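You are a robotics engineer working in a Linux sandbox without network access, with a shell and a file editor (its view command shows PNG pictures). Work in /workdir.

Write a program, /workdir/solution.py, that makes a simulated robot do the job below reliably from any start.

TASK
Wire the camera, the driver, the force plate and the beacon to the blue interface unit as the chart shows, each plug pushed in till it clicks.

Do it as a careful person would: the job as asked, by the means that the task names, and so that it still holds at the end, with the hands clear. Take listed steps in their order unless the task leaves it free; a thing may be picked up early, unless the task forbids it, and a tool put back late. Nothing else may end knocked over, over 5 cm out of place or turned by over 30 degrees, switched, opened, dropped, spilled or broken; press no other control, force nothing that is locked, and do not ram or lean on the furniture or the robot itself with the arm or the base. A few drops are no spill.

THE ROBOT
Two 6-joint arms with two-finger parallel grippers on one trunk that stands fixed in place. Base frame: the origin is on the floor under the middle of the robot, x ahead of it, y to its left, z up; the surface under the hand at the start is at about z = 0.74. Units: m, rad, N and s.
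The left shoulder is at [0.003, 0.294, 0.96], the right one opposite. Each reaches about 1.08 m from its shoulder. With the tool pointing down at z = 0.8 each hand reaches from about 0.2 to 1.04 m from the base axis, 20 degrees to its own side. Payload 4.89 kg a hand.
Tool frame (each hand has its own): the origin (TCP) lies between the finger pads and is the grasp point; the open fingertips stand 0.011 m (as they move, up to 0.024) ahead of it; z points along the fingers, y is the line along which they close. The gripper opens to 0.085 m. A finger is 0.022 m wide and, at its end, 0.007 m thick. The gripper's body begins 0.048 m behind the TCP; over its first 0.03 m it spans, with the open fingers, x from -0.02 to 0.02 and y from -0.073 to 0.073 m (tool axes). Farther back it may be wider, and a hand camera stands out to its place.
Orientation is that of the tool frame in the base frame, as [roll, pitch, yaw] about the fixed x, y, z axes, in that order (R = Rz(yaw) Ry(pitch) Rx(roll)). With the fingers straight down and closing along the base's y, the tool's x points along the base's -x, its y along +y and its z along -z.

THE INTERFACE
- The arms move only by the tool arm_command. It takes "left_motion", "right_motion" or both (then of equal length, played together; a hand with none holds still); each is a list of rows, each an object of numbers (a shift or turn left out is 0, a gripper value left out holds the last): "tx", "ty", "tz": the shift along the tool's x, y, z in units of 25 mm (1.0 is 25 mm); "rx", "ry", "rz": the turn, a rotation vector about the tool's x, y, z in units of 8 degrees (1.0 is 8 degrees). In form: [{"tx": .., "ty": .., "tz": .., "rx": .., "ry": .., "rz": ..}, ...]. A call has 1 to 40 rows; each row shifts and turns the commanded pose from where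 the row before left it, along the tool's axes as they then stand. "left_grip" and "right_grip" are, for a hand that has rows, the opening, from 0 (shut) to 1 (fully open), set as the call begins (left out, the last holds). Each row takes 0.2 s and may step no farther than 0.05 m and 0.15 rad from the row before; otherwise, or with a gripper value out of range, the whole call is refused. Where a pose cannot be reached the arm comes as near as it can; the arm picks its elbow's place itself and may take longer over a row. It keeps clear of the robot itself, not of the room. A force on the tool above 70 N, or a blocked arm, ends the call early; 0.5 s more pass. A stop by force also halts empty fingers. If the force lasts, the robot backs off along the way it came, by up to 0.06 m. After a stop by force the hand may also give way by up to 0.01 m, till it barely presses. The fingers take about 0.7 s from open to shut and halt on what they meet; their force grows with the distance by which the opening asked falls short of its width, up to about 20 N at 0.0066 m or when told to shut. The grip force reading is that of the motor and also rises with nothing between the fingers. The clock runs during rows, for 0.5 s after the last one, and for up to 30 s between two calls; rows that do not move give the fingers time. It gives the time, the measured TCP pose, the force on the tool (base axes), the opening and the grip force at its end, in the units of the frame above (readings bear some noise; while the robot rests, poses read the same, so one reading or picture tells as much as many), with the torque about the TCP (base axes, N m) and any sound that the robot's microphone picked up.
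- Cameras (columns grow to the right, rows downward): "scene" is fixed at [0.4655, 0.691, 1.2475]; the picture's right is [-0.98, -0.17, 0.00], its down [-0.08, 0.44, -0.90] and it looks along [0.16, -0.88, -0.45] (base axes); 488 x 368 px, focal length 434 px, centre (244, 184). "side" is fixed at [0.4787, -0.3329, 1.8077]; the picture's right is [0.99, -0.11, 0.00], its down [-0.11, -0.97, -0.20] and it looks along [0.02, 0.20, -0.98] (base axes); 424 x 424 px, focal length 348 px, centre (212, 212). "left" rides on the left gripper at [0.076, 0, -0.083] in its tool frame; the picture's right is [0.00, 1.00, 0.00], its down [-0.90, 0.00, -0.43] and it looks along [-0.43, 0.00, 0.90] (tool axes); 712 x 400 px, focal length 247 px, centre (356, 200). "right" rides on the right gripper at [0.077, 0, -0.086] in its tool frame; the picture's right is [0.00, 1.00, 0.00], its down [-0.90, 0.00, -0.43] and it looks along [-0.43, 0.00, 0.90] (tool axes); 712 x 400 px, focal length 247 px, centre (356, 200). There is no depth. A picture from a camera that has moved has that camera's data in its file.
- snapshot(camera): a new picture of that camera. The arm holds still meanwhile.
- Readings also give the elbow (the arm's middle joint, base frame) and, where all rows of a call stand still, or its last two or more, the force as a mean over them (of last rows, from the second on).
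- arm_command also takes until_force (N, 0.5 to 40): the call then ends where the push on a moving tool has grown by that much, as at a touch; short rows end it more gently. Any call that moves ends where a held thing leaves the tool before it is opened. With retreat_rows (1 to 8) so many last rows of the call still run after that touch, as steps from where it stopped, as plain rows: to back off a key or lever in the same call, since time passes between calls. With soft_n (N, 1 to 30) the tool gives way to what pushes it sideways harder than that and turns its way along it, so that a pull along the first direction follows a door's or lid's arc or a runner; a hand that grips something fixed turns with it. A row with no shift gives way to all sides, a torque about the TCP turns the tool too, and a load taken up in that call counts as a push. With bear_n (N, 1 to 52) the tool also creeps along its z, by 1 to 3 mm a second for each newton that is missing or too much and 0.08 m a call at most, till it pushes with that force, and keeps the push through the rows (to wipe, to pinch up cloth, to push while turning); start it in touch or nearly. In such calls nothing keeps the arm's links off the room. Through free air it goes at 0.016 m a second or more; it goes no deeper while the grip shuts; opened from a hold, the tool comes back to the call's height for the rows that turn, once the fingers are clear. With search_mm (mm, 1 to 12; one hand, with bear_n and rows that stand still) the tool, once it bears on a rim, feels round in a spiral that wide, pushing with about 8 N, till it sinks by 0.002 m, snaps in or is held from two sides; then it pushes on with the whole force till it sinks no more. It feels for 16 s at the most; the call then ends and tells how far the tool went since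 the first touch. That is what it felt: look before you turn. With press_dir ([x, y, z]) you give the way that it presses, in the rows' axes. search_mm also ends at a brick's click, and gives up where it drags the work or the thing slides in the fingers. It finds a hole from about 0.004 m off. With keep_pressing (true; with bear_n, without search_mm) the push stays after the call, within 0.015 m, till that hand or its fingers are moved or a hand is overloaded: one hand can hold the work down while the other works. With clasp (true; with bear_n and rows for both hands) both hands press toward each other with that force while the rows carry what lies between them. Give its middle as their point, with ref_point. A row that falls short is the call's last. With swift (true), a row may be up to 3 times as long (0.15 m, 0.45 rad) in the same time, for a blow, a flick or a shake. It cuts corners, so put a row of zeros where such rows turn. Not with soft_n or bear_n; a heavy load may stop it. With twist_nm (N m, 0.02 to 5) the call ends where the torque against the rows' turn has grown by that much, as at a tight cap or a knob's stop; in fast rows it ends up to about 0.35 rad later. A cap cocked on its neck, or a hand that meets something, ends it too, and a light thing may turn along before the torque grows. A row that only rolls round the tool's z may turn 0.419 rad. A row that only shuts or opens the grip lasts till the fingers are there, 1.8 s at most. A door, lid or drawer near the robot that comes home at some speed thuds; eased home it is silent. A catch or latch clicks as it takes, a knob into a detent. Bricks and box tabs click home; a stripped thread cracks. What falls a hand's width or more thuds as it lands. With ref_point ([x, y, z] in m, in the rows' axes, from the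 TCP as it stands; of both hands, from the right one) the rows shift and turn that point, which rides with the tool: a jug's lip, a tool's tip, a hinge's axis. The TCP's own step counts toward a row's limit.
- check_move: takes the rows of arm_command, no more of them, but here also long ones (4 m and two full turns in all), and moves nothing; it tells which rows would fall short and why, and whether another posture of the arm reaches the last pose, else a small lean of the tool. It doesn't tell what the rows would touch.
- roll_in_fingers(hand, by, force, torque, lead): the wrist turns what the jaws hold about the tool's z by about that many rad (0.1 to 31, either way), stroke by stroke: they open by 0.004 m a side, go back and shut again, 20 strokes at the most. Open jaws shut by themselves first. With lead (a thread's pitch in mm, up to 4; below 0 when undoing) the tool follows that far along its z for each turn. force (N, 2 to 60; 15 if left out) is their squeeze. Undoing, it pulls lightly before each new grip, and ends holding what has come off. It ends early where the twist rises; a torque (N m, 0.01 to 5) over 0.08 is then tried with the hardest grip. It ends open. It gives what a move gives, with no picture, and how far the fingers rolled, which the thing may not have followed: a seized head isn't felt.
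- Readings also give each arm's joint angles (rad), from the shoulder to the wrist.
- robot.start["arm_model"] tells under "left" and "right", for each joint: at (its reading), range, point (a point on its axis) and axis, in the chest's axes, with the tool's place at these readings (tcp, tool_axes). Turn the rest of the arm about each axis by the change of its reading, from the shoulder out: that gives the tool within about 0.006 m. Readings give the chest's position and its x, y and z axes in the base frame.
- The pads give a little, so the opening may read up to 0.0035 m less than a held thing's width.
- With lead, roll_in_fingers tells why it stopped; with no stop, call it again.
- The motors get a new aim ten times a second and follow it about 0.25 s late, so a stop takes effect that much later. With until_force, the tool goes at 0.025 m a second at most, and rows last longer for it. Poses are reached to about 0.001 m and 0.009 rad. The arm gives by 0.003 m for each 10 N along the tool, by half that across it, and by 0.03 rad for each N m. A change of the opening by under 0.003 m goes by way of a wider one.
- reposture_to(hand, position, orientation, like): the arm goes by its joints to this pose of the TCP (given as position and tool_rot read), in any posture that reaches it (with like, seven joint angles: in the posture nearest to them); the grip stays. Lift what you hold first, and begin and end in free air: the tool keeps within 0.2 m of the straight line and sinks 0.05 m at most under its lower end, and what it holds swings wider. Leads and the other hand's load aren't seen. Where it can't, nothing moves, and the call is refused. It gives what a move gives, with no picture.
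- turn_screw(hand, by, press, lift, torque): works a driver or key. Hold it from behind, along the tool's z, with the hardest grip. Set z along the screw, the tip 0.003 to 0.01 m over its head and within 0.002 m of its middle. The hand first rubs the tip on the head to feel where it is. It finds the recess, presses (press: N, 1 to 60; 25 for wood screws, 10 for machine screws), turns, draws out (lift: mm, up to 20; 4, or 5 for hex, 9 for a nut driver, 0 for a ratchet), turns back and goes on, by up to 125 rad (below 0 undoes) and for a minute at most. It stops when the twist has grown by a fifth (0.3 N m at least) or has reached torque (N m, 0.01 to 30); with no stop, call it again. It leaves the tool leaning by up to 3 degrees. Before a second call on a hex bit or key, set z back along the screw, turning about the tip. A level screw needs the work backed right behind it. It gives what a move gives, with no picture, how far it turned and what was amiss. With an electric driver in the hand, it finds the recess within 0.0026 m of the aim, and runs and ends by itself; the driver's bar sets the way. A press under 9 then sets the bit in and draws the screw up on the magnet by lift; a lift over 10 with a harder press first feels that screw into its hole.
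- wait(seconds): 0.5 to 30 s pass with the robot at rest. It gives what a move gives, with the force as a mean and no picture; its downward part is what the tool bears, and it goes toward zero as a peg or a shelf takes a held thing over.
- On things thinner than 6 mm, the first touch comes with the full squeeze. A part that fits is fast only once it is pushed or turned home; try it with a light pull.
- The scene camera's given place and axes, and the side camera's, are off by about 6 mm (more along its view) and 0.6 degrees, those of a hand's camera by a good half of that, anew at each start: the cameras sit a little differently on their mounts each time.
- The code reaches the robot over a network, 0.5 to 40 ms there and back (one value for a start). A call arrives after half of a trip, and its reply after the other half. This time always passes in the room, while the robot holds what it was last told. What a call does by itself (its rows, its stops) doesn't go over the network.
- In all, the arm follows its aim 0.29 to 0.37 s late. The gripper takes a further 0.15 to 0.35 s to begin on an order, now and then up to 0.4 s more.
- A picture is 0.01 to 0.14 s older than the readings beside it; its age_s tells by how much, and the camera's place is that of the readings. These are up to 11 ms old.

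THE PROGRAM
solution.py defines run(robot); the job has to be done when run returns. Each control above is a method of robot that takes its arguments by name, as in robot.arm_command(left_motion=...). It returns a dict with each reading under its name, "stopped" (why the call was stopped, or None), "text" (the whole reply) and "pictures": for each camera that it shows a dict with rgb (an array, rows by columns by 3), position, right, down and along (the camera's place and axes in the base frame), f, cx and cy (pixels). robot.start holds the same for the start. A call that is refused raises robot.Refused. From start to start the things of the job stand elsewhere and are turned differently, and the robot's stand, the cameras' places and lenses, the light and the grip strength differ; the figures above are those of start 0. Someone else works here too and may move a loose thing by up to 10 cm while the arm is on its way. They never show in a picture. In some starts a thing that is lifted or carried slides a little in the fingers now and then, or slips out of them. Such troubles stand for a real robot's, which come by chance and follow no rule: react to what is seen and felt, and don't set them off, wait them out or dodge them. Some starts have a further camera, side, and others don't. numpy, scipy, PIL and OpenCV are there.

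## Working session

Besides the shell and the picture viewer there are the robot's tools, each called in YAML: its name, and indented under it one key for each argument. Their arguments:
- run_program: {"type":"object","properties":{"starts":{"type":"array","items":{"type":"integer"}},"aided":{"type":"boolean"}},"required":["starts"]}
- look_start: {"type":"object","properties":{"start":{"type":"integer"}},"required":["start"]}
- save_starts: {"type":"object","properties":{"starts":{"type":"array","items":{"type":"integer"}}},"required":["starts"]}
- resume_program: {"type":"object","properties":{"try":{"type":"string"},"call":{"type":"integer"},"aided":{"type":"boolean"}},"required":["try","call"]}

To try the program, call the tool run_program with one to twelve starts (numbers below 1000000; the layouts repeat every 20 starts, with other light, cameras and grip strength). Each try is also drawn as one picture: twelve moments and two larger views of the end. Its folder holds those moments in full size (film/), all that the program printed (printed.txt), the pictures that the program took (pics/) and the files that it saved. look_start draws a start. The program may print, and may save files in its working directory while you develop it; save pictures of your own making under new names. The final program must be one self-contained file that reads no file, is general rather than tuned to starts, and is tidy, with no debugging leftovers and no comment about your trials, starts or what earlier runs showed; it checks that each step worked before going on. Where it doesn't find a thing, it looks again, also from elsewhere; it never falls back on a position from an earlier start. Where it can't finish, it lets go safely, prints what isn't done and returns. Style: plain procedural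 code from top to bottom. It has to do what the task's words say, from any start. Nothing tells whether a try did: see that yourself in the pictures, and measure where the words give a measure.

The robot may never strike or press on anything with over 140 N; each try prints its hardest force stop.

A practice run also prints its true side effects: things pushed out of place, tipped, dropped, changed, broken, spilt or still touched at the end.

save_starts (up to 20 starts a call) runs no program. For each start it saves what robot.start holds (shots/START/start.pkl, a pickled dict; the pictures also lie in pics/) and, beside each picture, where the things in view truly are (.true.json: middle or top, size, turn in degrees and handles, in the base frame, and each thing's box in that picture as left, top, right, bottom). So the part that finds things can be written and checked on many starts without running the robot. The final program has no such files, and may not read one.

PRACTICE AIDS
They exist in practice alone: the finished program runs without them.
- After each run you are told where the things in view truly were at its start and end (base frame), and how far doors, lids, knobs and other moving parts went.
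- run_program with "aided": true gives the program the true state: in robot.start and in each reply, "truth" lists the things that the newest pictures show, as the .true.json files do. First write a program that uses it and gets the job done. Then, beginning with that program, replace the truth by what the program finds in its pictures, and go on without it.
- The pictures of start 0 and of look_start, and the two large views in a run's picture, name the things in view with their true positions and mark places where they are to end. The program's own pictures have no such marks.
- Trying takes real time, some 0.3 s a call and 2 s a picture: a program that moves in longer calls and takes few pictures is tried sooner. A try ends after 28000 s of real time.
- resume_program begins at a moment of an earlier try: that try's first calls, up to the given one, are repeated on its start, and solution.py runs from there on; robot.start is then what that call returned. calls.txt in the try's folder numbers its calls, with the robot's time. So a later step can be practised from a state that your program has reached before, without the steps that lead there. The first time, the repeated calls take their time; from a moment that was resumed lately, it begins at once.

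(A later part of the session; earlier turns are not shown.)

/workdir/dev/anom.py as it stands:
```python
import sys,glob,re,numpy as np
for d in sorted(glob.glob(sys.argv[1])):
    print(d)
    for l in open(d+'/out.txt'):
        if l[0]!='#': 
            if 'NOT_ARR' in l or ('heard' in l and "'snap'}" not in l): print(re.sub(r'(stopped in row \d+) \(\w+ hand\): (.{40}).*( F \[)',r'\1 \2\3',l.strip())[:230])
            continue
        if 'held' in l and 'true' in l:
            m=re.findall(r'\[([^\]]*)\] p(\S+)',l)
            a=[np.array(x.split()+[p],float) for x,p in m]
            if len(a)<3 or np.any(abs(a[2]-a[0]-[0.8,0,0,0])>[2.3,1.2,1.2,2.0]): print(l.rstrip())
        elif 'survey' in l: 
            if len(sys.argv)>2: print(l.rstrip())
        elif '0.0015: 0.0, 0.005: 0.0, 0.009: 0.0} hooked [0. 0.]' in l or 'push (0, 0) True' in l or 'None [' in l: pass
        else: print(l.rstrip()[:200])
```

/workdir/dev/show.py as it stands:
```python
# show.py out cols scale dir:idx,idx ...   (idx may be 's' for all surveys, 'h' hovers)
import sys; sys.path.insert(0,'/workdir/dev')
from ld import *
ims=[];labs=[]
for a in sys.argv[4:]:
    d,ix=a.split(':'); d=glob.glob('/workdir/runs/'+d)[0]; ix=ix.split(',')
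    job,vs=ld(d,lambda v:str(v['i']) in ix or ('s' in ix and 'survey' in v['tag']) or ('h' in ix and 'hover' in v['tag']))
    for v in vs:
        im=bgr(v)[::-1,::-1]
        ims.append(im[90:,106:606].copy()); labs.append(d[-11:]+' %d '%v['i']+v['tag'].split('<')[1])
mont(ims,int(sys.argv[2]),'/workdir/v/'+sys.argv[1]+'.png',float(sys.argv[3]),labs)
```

View /workdir/v/a.png

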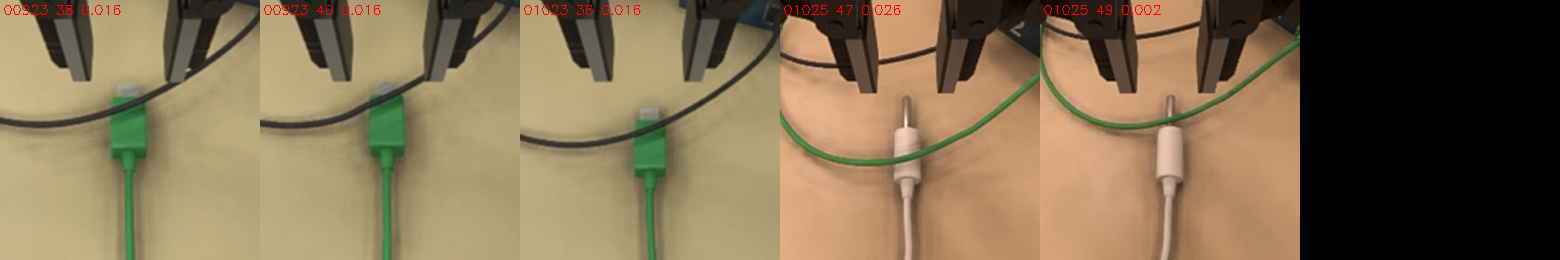

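run_program:
  starts: [28,29,31,32,33,34,35,36,37,38,39,43]
  aided: true

```text
start 28: the program ran to its end; ended at 536 s after 316 calls; force stops 0; side effects: none; picture: runs/011_start28/film.png
truly, at the start (base frame, m): black lead middle [0.521, 0.131, 0.743]; black lead plug middle [0.65, 0.167, 0.747], turned -102.0 degrees; black lead plug middle [0.625, 0.046, 0.747], turned -102.0 degrees; green lead middle [0.551, -0.099, 0.743]; green lead plug middle [0.657, -0.013, 0.748], turned -78.0 degrees; green lead plug middle [0.682, -0.135, 0.748], turned -78.0 degrees; white lead middle [0.487, -0.237, 0.743]; white lead plug middle [0.585, -0.341, 0.748], turned -107.0 degrees; white lead plug middle [0.631, -0.224, 0.748], turned -111.0 degrees; orange lead middle [0.447, -0.345, 0.744]; orange lead plug middle [0.567, -0.417, 0.747], turned -96.0 degrees; orange lead plug middle [0.564, -0.287, 0.747], turned -94.0 degrees
truly, at the end (base frame, m): black lead middle [0.615, 0.038, 0.762]; black lead plug middle [0.715, 0.175, 0.78], turned -89.0 degrees; black lead plug middle [0.715, -0.099, 0.78], turned -91.0 degrees; green lead middle [0.605, -0.042, 0.758]; green lead plug middle [0.717, 0.065, 0.78], turned -90.0 degrees; green lead plug middle [0.718, -0.146, 0.78], turned -90.0 degrees; white lead middle [0.605, -0.3, 0.758]; white lead plug middle [0.726, -0.405, 0.78], turned -90.0 degrees; white lead plug middle [0.726, -0.193, 0.78], turned -90.0 degrees; orange lead middle [0.607, -0.4, 0.759]; orange lead plug middle [0.716, -0.515, 0.78], turned -90.0 degrees; orange lead plug middle [0.716, -0.287, 0.78], turned -90.0 degrees; gripper thumb middle [0.533, 0.51, 0.789], turned -90.0 degrees; gripper finger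 middle [0.541, 0.57, 0.789], turned -90.0 degrees; thumb nut middle [0.597, 0.43, 0.751], turned -90.0 degrees; thumb nut middle [0.659, 0.43, 0.751], turned -90.0 degrees
8

start 29: the program ran to its end; ended at 559 s after 320 calls; force stops 0; side effects: none; picture: runs/011_start29/film.png
truly, at the start (base frame, m): black lead middle [0.533, 0.161, 0.743]; black lead plug middle [0.63, 0.254, 0.747], turned -74.0 degrees; black lead plug middle [0.665, 0.135, 0.747], turned -73.0 degrees; green lead middle [0.538, 0.0, 0.743]; green lead plug middle [0.674, 0.007, 0.748], turned -114.0 degrees; green lead plug middle [0.623, -0.106, 0.748], turned -114.0 degrees; white lead middle [0.483, -0.21, 0.743]; white lead plug middle [0.599, -0.295, 0.748], turned -101.0 degrees; white lead plug middle [0.623, -0.174, 0.748], turned -101.0 degrees; orange lead middle [0.485, -0.449, 0.743]; orange lead plug middle [0.609, -0.503, 0.747], turned -86.0 degrees; orange lead plug middle [0.601, -0.379, 0.747], turned -86.0 degrees
truly, at the end (base frame, m): black lead middle [0.615, 0.087, 0.762]; black lead plug middle [0.715, 0.225, 0.78], turned -89.0 degrees; black lead plug middle [0.715, -0.049, 0.78], turned -90.0 degrees; green lead middle [0.606, 0.012, 0.758]; green lead plug middle [0.717, 0.115, 0.78], turned -90.0 degrees; green lead plug middle [0.718, -0.096, 0.78], turned -90.0 degrees; white lead middle [0.605, -0.25, 0.758]; white lead plug middle [0.726, -0.355, 0.78], turned -90.0 degrees; white lead plug middle [0.726, -0.143, 0.78], turned -90.0 degrees; orange lead middle [0.607, -0.352, 0.759]; orange lead plug middle [0.716, -0.465, 0.78], turned -90.0 degrees; orange lead plug middle [0.716, -0.237, 0.78], turned -90.0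 degrees; gripper thumb middle [0.533, 0.56, 0.789], turned -90.0 degrees; thumb nut middle [0.597, 0.48, 0.751], turned -90.0 degrees; gripper finger middle [0.541, 0.62, 0.789], turned -90.0 degrees; thumb nut middle [0.659, 0.48, 0.751], turned -90.0 degrees
8

start 31: the program ran to its end; ended at 564 s after 328 calls; force stops 0; side effects: none; picture: runs/011_start31/film.png
truly, at the start (base frame, m): black lead middle [0.492, 0.172, 0.743]; black lead plug middle [0.607, 0.241, 0.747], turned -86.0 degrees; black lead plug middle [0.615, 0.117, 0.747], turned -86.0 degrees; green lead middle [0.484, -0.013, 0.743]; green lead plug middle [0.62, -0.019, 0.748], turned -119.0 degrees; green lead plug middle [0.56, -0.127, 0.748], turned -119.0 degrees; white lead middle [0.484, -0.229, 0.743]; white lead plug middle [0.607, -0.303, 0.748], turned -96.0 degrees; white lead plug middle [0.619, -0.18, 0.748], turned -96.0 degrees; orange lead middle [0.438, -0.253, 0.744]; orange lead plug middle [0.527, -0.354, 0.747], turned -112.0 degrees; orange lead plug middle [0.572, -0.241, 0.747], turned -110.0 degrees
truly, at the end (base frame, m): black lead middle [0.605, 0.133, 0.756]; black lead plug middle [0.715, 0.225, 0.78], turned -90.0 degrees; black lead plug middle [0.7, 0.022, 0.747], turned -54.0 degrees; green lead middle [0.605, 0.01, 0.759]; green lead plug middle [0.717, 0.115, 0.78], turned -90.0 degrees; green lead plug middle [0.717, -0.097, 0.78], turned -90.0 degrees; white lead middle [0.605, -0.25, 0.758]; white lead plug middle [0.726, -0.355, 0.78], turned -90.0 degrees; white lead plug middle [0.726, -0.144, 0.78], turned -90.0 degrees; orange lead middle [0.607, -0.352, 0.759]; orange lead plug middle [0.716, -0.465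, 0.78], turned -90.0 degrees; orange lead plug middle [0.716, -0.238, 0.78], turned -90.0 degrees; gripper thumb middle [0.533, 0.56, 0.789], turned -90.0 degrees; thumb nut middle [0.597, 0.48, 0.751], turned -90.0 degrees; thumb nut middle [0.659, 0.48, 0.751], turned -90.0 degrees; thumb nut middle [0.721, 0.48, 0.751], turned -90.0 degrees
8

start 32: the program ran to its end; ended at 550 s after 332 calls; force stops 0; side effects: none; picture: runs/011_start32/film.png
truly, at the start (base frame, m): black lead middle [0.479, 0.146, 0.743]; black lead plug middle [0.567, 0.248, 0.747], turned -68.0 degrees; black lead plug middle [0.613, 0.133, 0.747], turned -68.0 degrees; green lead middle [0.477, -0.072, 0.743]; green lead plug middle [0.58, 0.017, 0.748], turned -76.0 degrees; green lead plug middle [0.61, -0.104, 0.748], turned -76.0 degrees; white lead middle [0.452, -0.133, 0.744]; white lead plug middle [0.593, -0.16, 0.748], turned -75.0 degrees; white lead plug middle [0.562, -0.041, 0.748], turned -75.0 degrees; orange lead middle [0.555, -0.528, 0.743]; orange lead plug middle [0.689, -0.543, 0.747], turned -69.0 degrees; orange lead plug middle [0.645, -0.427, 0.747], turned -69.0 degrees
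truly, at the end (base frame, m): black lead middle [0.618, 0.083, 0.759]; black lead plug middle [0.715, 0.225, 0.78], turned -90.0 degrees; black lead plug middle [0.715, -0.049, 0.78], turned -90.0 degrees; green lead middle [0.605, 0.01, 0.759]; green lead plug middle [0.717, 0.115, 0.78], turned -90.0 degrees; green lead plug middle [0.718, -0.096, 0.78], turned -90.0 degrees; white lead middle [0.605, -0.248, 0.758]; white lead plug middle [0.726, -0.355, 0.78], turned -90.0 degrees; white lead plug middle [0.726, -0.143, 0.78], turned -90.0 degrees; orange lead middle [0.607, -0.352, 0.759]; orange lead plug middle [0.716, -0.465, 0.78], turned -90.0 degrees; orange lead plug middle [0.716, -0.237, 0.78], turned -90.0 degrees
8

start 33: the program ran to its end; ended at 565 s after 318 calls; force stops 0; side effects: none; picture: runs/011_start33/film.png
truly, at the start (base frame, m): black lead middle [0.455, 0.217, 0.743]; black lead plug middle [0.589, 0.208, 0.747], turned -122.0 degrees; black lead plug middle [0.524, 0.102, 0.747], turned -121.0 degrees; green lead middle [0.499, 0.036, 0.743]; green lead plug middle [0.641, 0.052, 0.748], turned -117.0 degrees; green lead plug middle [0.586, -0.059, 0.748], turned -116.0 degrees; white lead middle [0.483, -0.161, 0.743]; white lead plug middle [0.584, -0.264, 0.748], turned -110.0 degrees; white lead plug middle [0.627, -0.148, 0.748], turned -110.0 degrees; orange lead middle [0.465, -0.467, 0.743]; orange lead plug middle [0.6, -0.476, 0.747], turned -66.0 degrees; orange lead plug middle [0.55, -0.362, 0.747], turned -66.0 degrees
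truly, at the end (base frame, m): black lead middle [0.615, 0.087, 0.761]; black lead plug middle [0.715, 0.224, 0.78], turned -88.0 degrees; black lead plug middle [0.715, -0.049, 0.78], turned -91.0 degrees; green lead middle [0.605, 0.001, 0.758]; green lead plug middle [0.717, 0.115, 0.78], turned -90.0 degrees; green lead plug middle [0.717, -0.096, 0.78], turned -90.0 degrees; white lead middle [0.605, -0.249, 0.758]; white lead plug middle [0.725, -0.355, 0.78], turned -90.0 degrees; white lead plug middle [0.726, -0.143, 0.78], turned -90.0 degrees; orange lead middle [0.607, -0.352, 0.759]; orange lead plug middle [0.716, -0.465, 0.78], turned -90.0 degrees; orange lead plug middle [0.716, -0.237, 0.78], turned -90.0 degrees; thumb nut middle [0.659, 0.48, 0.751], turned -90.0 degrees; thumb nut middle [0.721, 0.48, 0.751], turned -90.0 degrees; palm plate middle [0.718, 0.617, 0.753], turned -78.0 degrees
8

start 34: the program ran to its end; ended at 540 s after 315 calls; force stops 0; side effects: none; picture: runs/011_start34/film.png
truly, at the start (base frame, m): black lead middle [0.482, 0.162, 0.743]; black lead plug middle [0.577, 0.258, 0.747], turned -72.0 degrees; black lead plug middle [0.615, 0.14, 0.747], turned -72.0 degrees; green lead middle [0.497, -0.007, 0.743]; green lead plug middle [0.61, 0.07, 0.748], turned -83.0 degrees; green lead plug middle [0.625, -0.053, 0.748], turned -83.0 degrees; white lead middle [0.482, -0.237, 0.743]; white lead plug middle [0.623, -0.267, 0.748], turned -76.0 degrees; white lead plug middle [0.594, -0.146, 0.748], turned -76.0 degrees; orange lead middle [0.547, -0.496, 0.743]; orange lead plug middle [0.681, -0.515, 0.747], turned -71.0 degrees; orange lead plug middle [0.64, -0.399, 0.747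], turned -71.0 degrees
truly, at the end (base frame, m): black lead middle [0.616, 0.087, 0.762]; black lead plug middle [0.715, 0.225, 0.78], turned -90.0 degrees; black lead plug middle [0.716, -0.049, 0.78], turned -90.0 degrees; green lead middle [0.605, 0.013, 0.758]; green lead plug middle [0.717, 0.115, 0.78], turned -90.0 degrees; green lead plug middle [0.716, -0.096, 0.78], turned -90.0 degrees; white lead middle [0.606, -0.249, 0.758]; white lead plug middle [0.726, -0.355, 0.78], turned -90.0 degrees; white lead plug middle [0.726, -0.143, 0.78], turned -90.0 degrees; orange lead middle [0.607, -0.351, 0.759]; orange lead plug middle [0.716, -0.465, 0.78], turned -90.0 degrees; orange lead plug middle [0.716, -0.237, 0.78], turned -90.0 degrees; palm plate middle [0.718, 0.618, 0.753], turned -78.0 degrees
8

start 35: the program ran to its end; ended at 543 s after 325 calls; force stops 0; side effects: none; picture: runs/011_start35/film.png
truly, at the start (base frame, m): black lead middle [0.566, 0.297, 0.743]; black lead plug middle [0.7, 0.311, 0.747], turned -111.0 degrees; black lead plug middle [0.654, 0.196, 0.747], turned -111.0 degrees; green lead middle [0.502, 0.08, 0.743]; green lead plug middle [0.638, 0.069, 0.748], turned -122.0 degrees; green lead plug middle [0.573, -0.036, 0.748], turned -122.0 degrees; white lead middle [0.541, -0.293, 0.743]; white lead plug middle [0.667, -0.361, 0.748], turned -93.0 degrees; white lead plug middle [0.674, -0.238, 0.748], turned -93.0 degrees; orange lead middle [0.501, -0.454, 0.743]; orange lead plug middle [0.635, -0.446, 0.747], turned -59.0 degrees; orange lead plug middle [0.572, -0.339, 0.747], turned -59.0 degrees
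truly, at the end (base frame, m): black lead middle [0.615, 0.088, 0.761]; black lead plug middle [0.714, 0.225, 0.78], turned -89.0 degrees; black lead plug middle [0.715, -0.049, 0.779], turned -90.0 degrees; green lead middle [0.605, 0.008, 0.758]; green lead plug middle [0.717, 0.115, 0.78], turned -90.0 degrees; green lead plug middle [0.717, -0.096, 0.78], turned -90.0 degrees; white lead middle [0.606, -0.249, 0.758]; white lead plug middle [0.726, -0.355, 0.78], turned -90.0 degrees; white lead plug middle [0.726, -0.143, 0.78], turned -90.0 degrees; orange lead middle [0.607, -0.352, 0.759]; orange lead plug middle [0.716, -0.465, 0.78], turned -90.0 degrees; orange lead plug middle [0.715, -0.237, 0.78], turned -90.0 degrees; gripper thumb middle [0.533, 0.56, 0.789], turned -90.0 degrees; thumb nut middle [0.597, 0.48, 0.751], turned -90.0 degrees; gripper finger middle [0.541, 0.62, 0.789], turned -90.0 degrees; thumb nut middle [0.659, 0.48, 0.751], turned -90.0 degrees
8

start 36: the program ran to its end; ended at 562 s after 327 calls; force stops 0; side effects: none; picture: runs/011_start36/film.png
truly, at the start (base frame, m): black lead middle [0.545, 0.162, 0.743]; black lead plug middle [0.669, 0.214, 0.747], turned -95.0 degrees; black lead plug middle [0.659, 0.091, 0.747], turned -95.0 degrees; green lead middle [0.539, -0.11, 0.744]; green lead plug middle [0.609, 0.006, 0.748], turned -58.0 degrees; green lead plug middle [0.675, -0.099, 0.748], turned -58.0 degrees; white lead middle [0.472, -0.197, 0.743]; white lead plug middle [0.612, -0.227, 0.748], turned -77.0 degrees; white lead plug middle [0.584, -0.107, 0.748], turned -77.0 degrees; orange lead middle [0.441, -0.422, 0.743]; orange lead plug middle [0.574, -0.438, 0.747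], turned -70.0 degrees; orange lead plug middle [0.531, -0.323, 0.747], turned -70.0 degrees; thumb nut middle [0.597, 0.48, 0.751], turned -90.0 degrees; thumb nut middle [0.659, 0.48, 0.751], turned -90.0 degrees
truly, at the end (base frame, m): black lead middle [0.616, 0.087, 0.758]; black lead plug middle [0.715, 0.225, 0.78], turned -88.0 degrees; black lead plug middle [0.715, -0.049, 0.78], turned -90.0 degrees; green lead middle [0.605, 0.01, 0.759]; green lead plug middle [0.717, 0.115, 0.78], turned -90.0 degrees; green lead plug middle [0.717, -0.096, 0.78], turned -90.0 degrees; white lead middle [0.606, -0.25, 0.758]; white lead plug middle [0.726, -0.355, 0.78], turned -90.0 degrees; white lead plug middle [0.726, -0.143, 0.78], turned -90.0 degrees; orange lead middle [0.607, -0.351, 0.759]; orange lead plug middle [0.716, -0.465, 0.78], turned -90.0 degrees; orange lead plug middle [0.716, -0.237, 0.78], turned -90.0 degrees; thumb nut middle [0.597, 0.48, 0.751], turned -90.0 degrees; thumb nut middle [0.659, 0.48, 0.751], turned -90.0 degrees; thumb nut middle [0.721, 0.48, 0.751], turned -90.0 degrees; palm plate middle [0.718, 0.618, 0.753], turned -78.0 degrees
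8

start 37: the program ran to its end; ended at 575 s after 337 calls; force stops 0; side effects: none; picture: runs/011_start37/film.png
truly, at the start (base frame, m): black lead middle [0.452, 0.281, 0.743]; black lead plug middle [0.586, 0.297, 0.747], turned -111.0 degrees; black lead plug middle [0.543, 0.181, 0.747], turned -111.0 degrees; green lead middle [0.412, -0.066, 0.744]; green lead plug middle [0.488, 0.047, 0.748], turned -62.0 degrees; green lead plug middle [0.547, -0.062, 0.748], turned -61.0 degrees; white lead middle [0.368, -0.199, 0.743]; white lead plug middle [0.5, -0.253, 0.748], turned -86.0 degrees; white lead plug middle [0.495, -0.127, 0.748], turned -91.0 degrees; orange lead middle [0.44, -0.373, 0.743]; orange lead plug middle [0.497, -0.495, 0.747], turned -128.0 degrees; orange lead plug middle [0.572, -0.397, 0.747], turned -128.0 degrees
truly, at the end (base frame, m): black lead middle [0.516, 0.09, 0.76]; black lead plug middle [0.615, 0.225, 0.78], turned -90.0 degrees; black lead plug middle [0.615, -0.049, 0.781], turned -92.0 degrees; green lead middle [0.511, -0.013, 0.757]; green lead plug middle [0.617, 0.115, 0.779], turned -89.0 degrees; green lead plug middle [0.617, -0.097, 0.779], turned -90.0 degrees; white lead middle [0.521, -0.215, 0.759]; white lead plug middle [0.625, -0.355, 0.78], turned -90.0 degrees; white lead plug middle [0.626, -0.144, 0.78], turned -90.0 degrees; orange lead middle [0.507, -0.351, 0.758]; orange lead plug middle [0.616, -0.465, 0.78], turned -90.0 degrees; orange lead plug middle [0.616, -0.238, 0.78], turned -90.0 degrees; gripper thumb middle [0.433, 0.56, 0.789], turned -90.0 degrees; thumb nut middle [0.497, 0.48, 0.751], turned -90.0 degrees; thumb nut middle [0.559, 0.48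, 0.751], turned -90.0 degrees; thumb nut middle [0.621, 0.48, 0.751], turned -90.0 degrees
8

start 38: the program ran to its end; ended at 554 s after 320 calls; force stops 0; side effects: none; picture: runs/011_start38/film.png
truly, at the start (base frame, m): black lead middle [0.567, 0.067, 0.743]; black lead plug middle [0.681, 0.139, 0.747], turned -85.0 degrees; black lead plug middle [0.692, 0.016, 0.747], turned -85.0 degrees; green lead middle [0.52, -0.071, 0.744]; green lead plug middle [0.615, 0.026, 0.748], turned -71.0 degrees; green lead plug middle [0.654, -0.091, 0.748], turned -72.0 degrees; white lead middle [0.481, -0.182, 0.744]; white lead plug middle [0.578, -0.285, 0.748], turned -116.0 degrees; white lead plug middle [0.627, -0.177, 0.748], turned -108.0 degrees; orange lead middle [0.524, -0.418, 0.743]; orange lead plug middle [0.629, -0.503, 0.747], turned -101.0 degrees; orange lead plug middle [0.653, -0.381, 0.747], turned -101.0 degrees
truly, at the end (base frame, m): black lead middle [0.617, 0.042, 0.758]; black lead plug middle [0.715, 0.175, 0.78], turned -90.0 degrees; black lead plug middle [0.715, -0.099, 0.78], turned -91.0 degrees; green lead middle [0.605, -0.041, 0.759]; green lead plug middle [0.717, 0.065, 0.78], turned -90.0 degrees; green lead plug middle [0.718, -0.146, 0.78], turned -90.0 degrees; white lead middle [0.606, -0.3, 0.757]; white lead plug middle [0.725, -0.405, 0.78], turned -90.0 degrees; white lead plug middle [0.726, -0.193, 0.78], turned -90.0 degrees; orange lead middle [0.607, -0.398, 0.758]; orange lead plug middle [0.716, -0.515, 0.78], turned -90.0 degrees; orange lead plug middle [0.715, -0.287, 0.78], turned -90.0 degrees
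8

start 39: the program ran to its end; ended at 557 s after 325 calls; force stops 0; side effects: none; picture: runs/011_start39/film.png
truly, at the start (base frame, m): black lead middle [0.42, 0.171, 0.743]; black lead plug middle [0.541, 0.229, 0.747], turned -85.0 degrees; black lead plug middle [0.538, 0.124, 0.747], turned -86.0 degrees; green lead middle [0.448, 0.029, 0.743]; green lead plug middle [0.584, 0.054, 0.748], turned -102.0 degrees; green lead plug middle [0.546, -0.063, 0.748], turned -107.0 degrees; white lead middle [0.435, -0.241, 0.743]; white lead plug middle [0.578, -0.259, 0.748], turned -72.0 degrees; white lead plug middle [0.539, -0.141, 0.748], turned -72.0 degrees; orange lead middle [0.5, -0.418, 0.743]; orange lead plug middle [0.631, -0.451, 0.747], turned -76.0 degrees; orange lead plug middle [0.602, -0.33, 0.747], turned -76.0 degrees
truly, at the end (base frame, m): black lead middle [0.564, 0.086, 0.762]; black lead plug middle [0.665, 0.224, 0.78], turned -88.0 degrees; black lead plug middle [0.665, -0.049, 0.78], turned -91.0 degrees; green lead middle [0.555, 0.012, 0.758]; green lead plug middle [0.666, 0.115, 0.78], turned -90.0 degrees; green lead plug middle [0.667, -0.096, 0.78], turned -90.0 degrees; white lead middle [0.555, -0.249, 0.758]; white lead plug middle [0.676, -0.355, 0.78], turned -90.0 degrees; white lead plug middle [0.676, -0.144, 0.78], turned -90.0 degrees; orange lead middle [0.557, -0.352, 0.758]; orange lead plug middle [0.666, -0.465, 0.78], turned -90.0 degrees; orange lead plug middle [0.666, -0.238, 0.78], turned -90.0 degrees; gripper thumb middle [0.483, 0.56, 0.789], turned -90.0 degrees; thumb nut middle [0.547, 0.48, 0.751], turned -90.0 degrees; gripper finger middle [0.491, 0.62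, 0.789], turned -90.0 degrees; thumb nut middle [0.609, 0.48, 0.751], turned -90.0 degrees
8

start 43: the program ran to its end; ended at 558 s after 324 calls; force stops 0; side effects: none; picture: runs/011_start43/film.png
truly, at the start (base frame, m): black lead middle [0.343, 0.134, 0.743]; black lead plug middle [0.43, 0.237, 0.747], turned -68.0 degrees; black lead plug middle [0.477, 0.122, 0.747], turned -68.0 degrees; green lead middle [0.409, -0.104, 0.743]; green lead plug middle [0.497, 0.0, 0.748], turned -68.0 degrees; green lead plug middle [0.545, -0.115, 0.748], turned -68.0 degrees; white lead middle [0.406, -0.246, 0.743]; white lead plug middle [0.541, -0.296, 0.748], turned -85.0 degrees; white lead plug middle [0.53, -0.173, 0.748], turned -85.0 degrees; orange lead middle [0.375, -0.429, 0.743]; orange lead plug middle [0.502, -0.475, 0.747], turned -83.0 degrees; orange lead plug middle [0.486, -0.352, 0.747], turned -83.0 degrees; wiring chart middle [0.874, -0.083, 0.873], turned -84.0 degrees
truly, at the end (base frame, m): black lead middle [0.516, 0.086, 0.758]; black lead plug middle [0.615, 0.224, 0.78], turned -88.0 degrees; black lead plug middle [0.615, -0.05, 0.78], turned -90.0 degrees; green lead middle [0.505, 0.009, 0.759]; green lead plug middle [0.618, 0.115, 0.78], turned -90.0 degrees; green lead plug middle [0.617, -0.096, 0.78], turned -90.0 degrees; white lead middle [0.505, -0.248, 0.758]; white lead plug middle [0.626, -0.355, 0.78], turned -90.0 degrees; white lead plug middle [0.626, -0.143, 0.78], turned -90.0 degrees; orange lead middle [0.507, -0.352, 0.759]; orange lead plug middle [0.616, -0.465, 0.78], turned -90.0 degrees; orange lead plug middle [0.616, -0.237, 0.78], turned -90.0 degrees; thumb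 nut middle [0.497, 0.48, 0.751], turned -90.0 degrees; palm plate middle [0.618, 0.617, 0.753], turned -78.0 degrees
8
```

```bash
cd /workdir; sed -i "s/l.strip())\[:230\]/l.strip()).split(' {')[0][:170]/" dev/anom.py; python3 dev/anom.py 'runs/011*'
```

```text
runs/011_start28
runs/011_start29
runs/011_start31
#    crossed 0.012 view 32
travel l [707.2 115.6 910.1] e [-0.8 -0.4  0.1] [-0.2  0.1 -0.3]   F [ 0.1  0.5 -0.2] w 0.0288 0.0 t 271.8
runs/011_start32
#    crossed 0.012 view 32
# green driver push (0, 0) False
# green driver push (0, 0.002) True
#     green pushed 35 held [-1.6  0.  19. ] p8.2 y0.0 seen [-0.9 -0.5 19. ] p8.3 y0.0 1.0 true [-0.8 -0.1 19.1] p6.1 y0.2 w 0.0186
runs/011_start33
runs/011_start34
runs/011_start35
#     black pushed 30 held [-1.1 -0.  19.6] p7.9 y0.0 seen [-0.7 -0.4 19.5] p7.9 y0.0 0.48 true [-0.5  0.5 20.1] p10.9 y0.1 w 0.02
# green 3 push (0, 0) False
# green 3 push (0, 0.002) True
runs/011_start36
#    crossed 0.036000000000000004 view 36
#     green staged 37 held [-2.  -0.  19.3] p8.3 y0.0 seen [-6.4  0.6 19.9] p8.4 y-0.0 1.0 true [-7.2 -0.2 19.5] p8.3 y0.8 w 0.0189
#     green pushed 38 held [-2.  -0.  19.3] p8.3 y0.0 seen [-6.6  0.6 19.9] p8.4 y-0.0 1.0 true [-6.4 -0.6 19.8] p8.2 y0.1 w 0.0186
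#    crossed 0.0 view 52
runs/011_start37
# green 3 push (0, 0) False
# green 3 push (0, 0.002) True
#     green staged 38 held [-2.6 -0.  19.2] p8.0 y0.0 seen [ 0.7 -0.3 18.8] p8.0 y-0.0 1.0 true [-2.  -0.6 22.3] p16.9 y-0.3 w 0.019
#     green pushed 39 held [-2.6 -0.  19.2] p8.0 y0.0 seen [ 0.6 -0.4 18.8] p8.1 y0.0 1.0 true [-2.4  0.2 22.6] p14.6 y0.1 w 0.019
touch_down r [ 526.9 -110.   766.7] e [ 0.6 -1.1  1. ] [ 0.1  0.  -0.1] NOT_ARRIVED stopped in row 3 the force on the tool changed by as much F [0.2 0.4 1.8] w 0.0255 0.4
runs/011_start38
#    crossed 0.022 view 32
runs/011_start39
runs/011_start43
#    crossed 0.018000000000000002 view 36
```

```bash
cd /workdir && awk '/crossed 0.012/{f=1} f{print; n++} n>42{exit}' runs/011_start31/out.txt | cut -c1-190; python3 dev/show.py a 3 1 011*31:30,31,32,33,34,35
```

```text
#    crossed 0.012 view 32
    pick_up l [605.   -9.3 791.7] e [1.1 0.1 0.1] [-0.2  0.1 -0. ]   F [ 0.5 -0.6  0. ] w 0.0282 0.1 t 221.3 
    touch_down l [605.   -9.3 769.7] e [-0.5  0.4  0.4] [-0.2  0.1 -0. ]   F [-0.9  0.  -0.2] w 0.0282 0.1 t 222.9 
    settle l [605.   -9.3 769.7] e [-0.4  0.5  0.4] [-0.2  0.1 -0. ]   F [-0. -0. -0.] w 0.0282 0.0 t 223.8 
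    pick_up l [615.5 -15.2 769.7] e [-0.1  0.8  0.2] [-0.2  0.1 -0. ]   F [0.1 0.8 0.2] w 0.0282 0.0 t 225.1 
    touch_down l [615.5 -15.2 766.7] e [0.5 0.1 0.2] [-0.2  0.1 -0. ]   F [ 0.3 -0.3 -0.3] w 0.0282 0.0 t 226.2 
    settle l [615.5 -15.2 766.7] e [0.6 0.1 0.2] [-0.2  0.1 -0. ]   F [-0.1  0.2  0. ] w 0.0282 0.0 t 227.1 
    set_grip l [615.5 -15.2 766.7] e [ 1.4 -0.7  0.2] [-0.2  0.1 -0. ]   F [0.1 0.  0.5] w 0.0189 42.9 t 229.5 
    pick_up l [581.3   4.4 768.9] e [1.  0.  0.2] [0. 0. 0.]   F [ 0.3 -0.6 -0.3] w 0.0189 43.4 t 231.8 
    move_plug l [581.3   4.4 823.9] e [ 0.1 -0.5 -0.2] [0. 0. 0.]   F [ 1.5 -0.7 -0.4] w 0.0189 42.8 t 233.9 
    move_plug l [637.4 115.4 823.9] e [ 0.9 -0.3  0.5] [-0.  -0.1 -0.1]   F [-0.2 -1.7 -0.8] w 0.0189 43.3 t 238.0 
    move_plug l [637.4 115.4 799.1] e [ 1.  -0.2  1.3] [-0.  -0.1 -0.1]   F [ 0.1 -0.2 -1.2] w 0.0189 42.9 t 239.5 
  look 33 l look_at_leads<see_held<report
#     green staged 33 held [-0.6 -0.  19.1] p8.0 y0.0 seen [-0.7  0.8 19.2] p8.2 y-0.0 0.92 true [-0.3 -0.2 19.6] p8.1 y-0.1 w 0.0189
    settle l [696.2 115.6 799.2] e [ 1.6 -0.1  0.8] [-0.   0.1 -0.1]   F [ 0.  -1.5 -0.4] w 0.0189 42.4 t 241.8 
    settle l [696.2 115.6 799.2] e [-0.9 -0.2 -0.1] [-0.   0.1 -0.1]   F [-0.7 -0.3 -1.1] w 0.0189 42.5 t 242.9 
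    settle l [696.2 115.6 799.2] e [-0.3  0.3 -0.4] [-0.   0.1 -0.1]   F [ 0.   0.2 -1. ] w 0.0189 42.8 t 243.9 
    push_in l [696.2 115.6 799.2] e [-0.3  0.3 -0.4] [-0.   0.1 -0.1]   F [-0.3 -0.8 -0. ] w 0.0189 42.7 t 245.6 
    move_plug l [698.2 115.6 799.2] e [-0.7  0.2 -0.3] [-0.   0.1 -0.1]   F [-0.5 -1.  -0.2] w 0.0189 42.7 t 247.3 
      aim [-14.   0.   0.] depth -1.8 force [-0.2 -0.1 -0.2]
    move_plug l [700.2 115.6 799.2] e [-1.  -0.6 -0.1] [-0.   0.1 -0.1]   F [ 0.1 -0.9 -0.3] w 0.0189 42.6 t 249.0 
      aim [-12.   0.   0.] depth -0.1 force [ 0.4 -0.1 -0.3]
    move_plug l [702.2 115.6 799.2] e [-0.4 -0.5  0.2] [-0.   0.2 -0.1]   F [-0.9 -0.7 -1.6] w 0.0189 42.9 t 250.6 
      aim [-10.   0.   0.] depth 2.5 force [-0.6  0.1 -1.5]
    move_plug l [704.2 115.6 799.2] e [-1.6 -0.4 -0. ] [-0.1  0.3 -0.1]   F [-2.  -1.8 -3. ] w 0.0189 42.6 t 252.3 
      aim [-8.  0.  0.] depth 3.3 force [-1.7 -1.  -2.9]
    move_plug l [706.2 115.6 798.9] e [-1.2 -0.5  0.1] [ 0.   0.3 -0.1]   F [-3.7 -1.6 -1.6] w 0.0189 43.0 t 254.0 
      aim [-6.   0.  -0.3] depth 5.7 force [-3.4 -0.8 -1.6]
    move_plug l [708.2 115.6 798.9] e [-1.4 -1.   0.2] [ 0.   0.3 -0.1]   F [-5.9 -1.4 -0.9] w 0.0189 43.1 t 255.7 
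      aim [-4.   0.  -0.3] depth 7.5 force [-5.5 -0.5 -0.8]
    move_plug l [710.2 115.6 798.9] e [-2.4 -1.   0.3] [-0.   0.5 -0.1]   F [-8.8 -0.5 -0.3] w 0.0189 43.3 t 257.3 
      aim [-2.   0.  -0.3] depth 8.4 force [-8.4  0.4 -0.2]
    move_plug l [712.2 115.6 798.9] e [-3.6 -0.7  0.5] [-0.1  0.6 -0.1]   F [-10.6  -1.6  -0. ] w 0.0189 42.6 t 259.0 
      aim [ 0.   0.  -0.3] depth 9.2 force [-10.3  -0.8   0. ]
    move_plug l [714.2 115.6 798.9] e [-2.7 -0.9  0.2] [-0.1  0.5 -0.2]   F [-9.4 -1.9  0.1] w 0.0189 43.2 t 260.7 
      aim [ 2.   0.  -0.3] depth 12.1 force [-9.  -1.   0.2]
    move_plug l [716.2 115.6 798.9] e [-3.2 -0.8  0.5] [ 0.   0.6 -0.1]   F [-9.4 -0.9 -1.6] w 0.0189 42.1 t 262.3 {'heard': 'snap'}
      aim [ 4.   0.  -0.3] depth 13.6 force [-9.1 -0.  -1.6]
    move_plug l [717.2 115.6 798.9] e [-4.  -0.7  0.5] [-0.1  0.7 -0.2]   F [-13.2  -3.4  -0.8] w 0.0189 42.3 t 263.8 
    move_plug l [712.2 115.6 798.9] e [ 0.8 -0.6  0.3] [-0.2  0.1 -0.3]   F [ 2.8 -5.3 -4.1] w 0.0189 42.8 t 265.3 
# green driver push (0, 0) True
  look 34 l look_at_leads<see_held<report
#     green pushed 34 held [-0.6 -0.  19.1] p8.0 y0.0 seen [-0.6  0.9 19.1] p8.1 y-0.0 0.75 true [ 0.2  0.1 19.4] p8.1 y0.1 w 0.0189
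```

View /workdir/v/a.png

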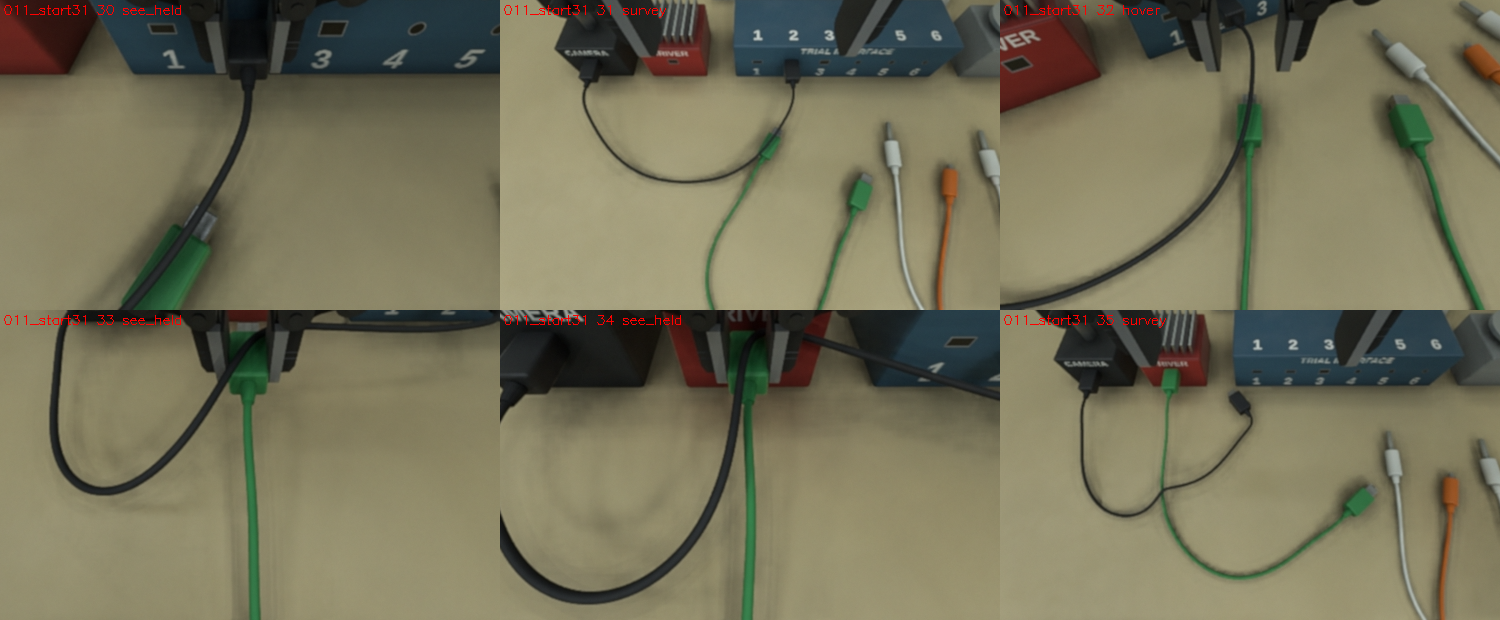

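```bash
cd /workdir && grep 't 271.8' runs/011_start31/out.txt | cut -c100-; for s in 32 35 37; do grep -v '^    \(move\|settle\|push\)\|look' runs/011_start$s/out.txt | grep -B6 -A13 'push (0, 0) False' | cut -c1-170; echo; done; python3 - <<'E'
import glob,re,numpy as np
R={}
for d in sorted(glob.glob('/workdir/runs/011*')):
    cur=[]
    for l in open(d+'/out.txt'):
        m=re.match(r'\s+aim \[(.*)\] depth (\S+) force \[(.*)\]',l)
        if m: cur.append(np.array(m[1].split()+[m[2]]+m[3].split(),float))
        m=re.match(r'# (\w+) (.*) push \(0, 0\) True',l)
        if m:
            a=np.array(cur); k=(a[:,3]>0.5)&(a[:,3]<4)
            R.setdefault((m[1],m[2]),[]).append([*a[-1,1:4],*a[k,5:].mean(0),a[:,4].min()])
        if ' push ' in l: cur=[]
np.set_printoptions(suppress=True,precision=1,linewidth=200)
for k,v in R.items(): print(k,len(v),np.mean(v,0),np.std(v,0),np.min(v,0)[-1])
E
```

```text
0.0 t 271.8 {'heard': 'pop'}
    set_grip l [574.8  14.8 766.9] e [ 0.6 -0.6  0. ] [ 0.1 -0.2 -0.2]   F [ 0.1 -0.1 -0. ] w 0.0186 19.9 t 222.4 
    pick_up l [535.6   4.5 768.9] e [ 0.1 -0.4 -0.2] [0. 0. 0.]   F [ 0.4 -0.4 -0.7] w 0.0186 19.5 t 224.7 
#     green staged 33 held [-1.6  0.  19. ] p8.2 y0.0 seen [-1.3 -0.5 19.1] p8.3 y0.0 1.0 true [-1.8 -0.  19. ] p8.2 y0.3 w 0.0186
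      aim [-14.   0.   0.] depth -0.5 force [ 0.2 -0.5 -0.1]
      aim [-12.   0.   0.] depth -0.1 force [-6.1  1.2  0.9]
      aim [-10.   0.   0.] depth -0.0 force [-11.4  -0.4   2.2]
# green driver push (0, 0) False
#     green pushed 34 held [-1.6  0.  19. ] p8.2 y0.0 seen [-1.3 -0.6 19.1] p8.3 y0.0 1.0 true [-1.8 -0.  19.3] p8.5 y0.3 w 0.0186
      aim [-14.   0.   2.] depth -0.3 force [ 0.1 -0.2  0.3]
      aim [-12.   0.   2.] depth 1.3 force [-0.4  0.6 -0.7]
      aim [-10.   0.   2.] depth 2.9 force [-1.9 -1.2 -2.5]
      aim [-8.  0.  2.] depth 5.4 force [-3.1  0.9 -1.2]
      aim [-6.  0.  2.] depth 6.5 force [-5.1  1.3 -2.3]
      aim [-4.  0.  2.] depth 7.5 force [-7.9  1.6 -2.3]
      aim [-2.  0.  2.] depth 8.4 force [-10.7   1.9  -1.2]
      aim [0. 0. 2.] depth 10.7 force [-9.7  1.5 -1.4]
      aim [2. 0. 2.] depth 12.6 force [-12.4   3.9  -0.5]
# green driver push (0, 0.002) True
#     green pushed 35 held [-1.6  0.  19. ] p8.2 y0.0 seen [-0.9 -0.5 19. ] p8.3 y0.0 1.0 true [-0.8 -0.1 19.1] p6.1 y0.2 w 0.0186
    set_grip l [712.2 114.8 800.8] e [-0.2  0.3 -1.2] [ 0.   0.3 -0.1]   F [-0.1 -0.1 -0.1] w 0.0294 0.0 t 267.6 

    touch_down l [567.1 -33.4 766.7] e [ 0.7 -1.1 -0.3] [-0.  -0.2  0.2]   F [-0.2  0.9 -0.2] w 0.0281 0.1 t 219.2 
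    set_grip l [567.1 -33.4 766.7] e [ 0.2  0.2 -0.3] [-0.  -0.2  0.2]   F [-0.1 -0.1 -0. ] w 0.0187 29.9 t 223.5 
#     green staged 33 held [-2.1 -0.  18.7] p8.2 y0.0 seen [-1.9 -0.7 18.8] p8.4 y0.0 1.0 true [-2.4  0.2 19.1] p8.2 y0.2 w 0.0193
      aim [-14.   0.   0.] depth -1.2 force [-0.4  0.1 -0.4]
      aim [-12.   0.   0.] depth -0.0 force [-3.  -0.3  0.4]
      aim [-10.   0.   0.] depth 0.2 force [-10.2   1.6   1.5]
# green 3 push (0, 0) False
#     green pushed 34 held [-2.1 -0.  18.7] p8.2 y0.0 seen [-3.1 -0.7 18.8] p8.1 y0.0 1.0 true [-1.9 -0.3 18.7] p8.5 y0.1 w 0.019
      aim [-14.   0.   2.] depth -0.7 force [-0.1  0.1 -0.1]
      aim [-12.   0.   2.] depth 0.8 force [-0.6  0.2  0. ]
      aim [-10.   0.   2.] depth 1.6 force [-3.2  1.8 -1.4]
      aim [-8.  0.  2.] depth 3.6 force [-4.   2.6 -1.9]
      aim [-6.   0.3  2. ] depth 5.5 force [-4.   1.9 -1.9]
      aim [-4.   0.3  2. ] depth 6.5 force [-4.8  3.7 -1.4]
      aim [-2.   0.6  2. ] depth 7.5 force [-8.1  2.  -1.2]
      aim [0.  0.6 2. ] depth 8.5 force [-11.4   3.   -0.7]
      aim [2.  0.9 2. ] depth 10.9 force [-10.    2.5  -1.3]
      aim [4.  0.9 2. ] depth 12.8 force [-10.6   2.5  -1.5]
# green 3 push (0, 0.002) True
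#     green pushed 35 held [-2.1 -0.  18.7] p8.2 y0.0 seen [-2.6 -0.5 18.8] p8.2 y0.0 0.46 true [-1.9  0.4 18.4] p7.2 y0.1 w 0.019

    set_grip l [542.2 -65.7 766.7] e [-0.3 -0.4  0.4] [-0.1 -0.1  0.1]   F [ 0.  -0.1  0.4] w 0.0189 33.3 t 227.6 
#     green staged 33 held [-2.6  0.  19.6] p8.0 y0.0 seen [-2.6 -0.8 19.6] p8.2 y0.0 1.0 true [-3.1  0.1 19.5] p8.2 y-0.0 w 0.0189
      aim [-14.   0.   0.] depth -1.5 force [ 0.1  0.4 -0.1]
      aim [-12.   0.   0.] depth -0.3 force [-0.1  0.2  0.2]
      aim [-10.   0.   0.] depth 0.5 force [-4.   0.1  1. ]
      aim [-8.  0.  0.] depth 0.6 force [-9.1 -0.3  1.5]
# green 3 push (0, 0) False
#     green pushed 34 held [-2.6  0.  19.6] p8.0 y0.0 seen [-2.9 -0.6 19.6] p8.0 y0.0 0.96 true [-2.5 -0.2 19.2] p8.2 y-0.0 w 0.0189
      aim [-14.   0.   2.] depth -2.2 force [0.1 0.1 0.3]
      aim [-12.   0.   2.] depth 0.1 force [-0.4 -0.   0.1]
      aim [-10.   0.   2.] depth 1.9 force [ 0.3 -0.  -1.2]
      aim [-8.  0.  2.] depth 3.7 force [-2.4  0.8 -2. ]
      aim [-6.  0.  2.] depth 4.5 force [-4.   1.1 -2.3]
      aim [-4.  0.  2.] depth 7.0 force [-4.4  1.7 -0.5]
      aim [-2.  0.  2.] depth 7.9 force [-7.   1.9 -1.2]
      aim [0. 0. 2.] depth 8.7 force [-10.5   2.2  -0.8]
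      aim [2. 0. 2.] depth 11.1 force [-10.6   3.8  -0.4]
      aim [4.  0.4 2. ] depth 13.7 force [-10.1   1.9  -2.7]
# green 3 push (0, 0.002) True
#     green pushed 35 held [-2.6  0.  19.6] p8.0 y0.0 seen [-2.5 -0.7 19.5] p8.0 y0.0 0.48 true [-2.2 -0.4 20.1] p7.0 y0.1 w 0.0189

('black', 'camera') 12 [  0.1   0.    8.6   0.6   0.2 -10.5] [0.1 0.2 0.7 0.6 1.1 0.9] -11.8
('black', '2') 12 [  0.1   0.    8.9   0.4  -0.  -10.9] [0.2 0.1 0.6 0.5 0.9 0.7] -11.9
('green', '3') 10 [  0.2   0.   13.    0.   -0.5 -11.2] [0.5 0.2 0.7 1.  0.4 0.7] -12.8
('green', 'driver') 11 [  0.   -0.   12.3  -0.1  -0.6 -12.4] [0.2 0.3 1.2 0.8 0.7 3.2] -22.4
('white', 'force plate') 12 [ -0.1  -0.   30.   -0.   -0.2 -10.6] [0.7 0.2 0.7 0.5 0.2 0.8] -11.9
('white', '4') 12 [ -0.1   0.1  30.2   0.2  -0.  -10.5] [0.7 0.3 0.2 0.7 0.2 0.8] -11.9
('orange', '6') 12 [  0.1   0.    9.7   0.4  -0.3 -10.9] [0.4 0.2 0.5 1.6 1.  0.9] -12.2
('orange', 'beacon') 12 [ -0.1  -0.   10.1  -0.3  -0.6 -10.8] [0.4 0.1 0.6 1.4 1.  1. ] -12.2
```

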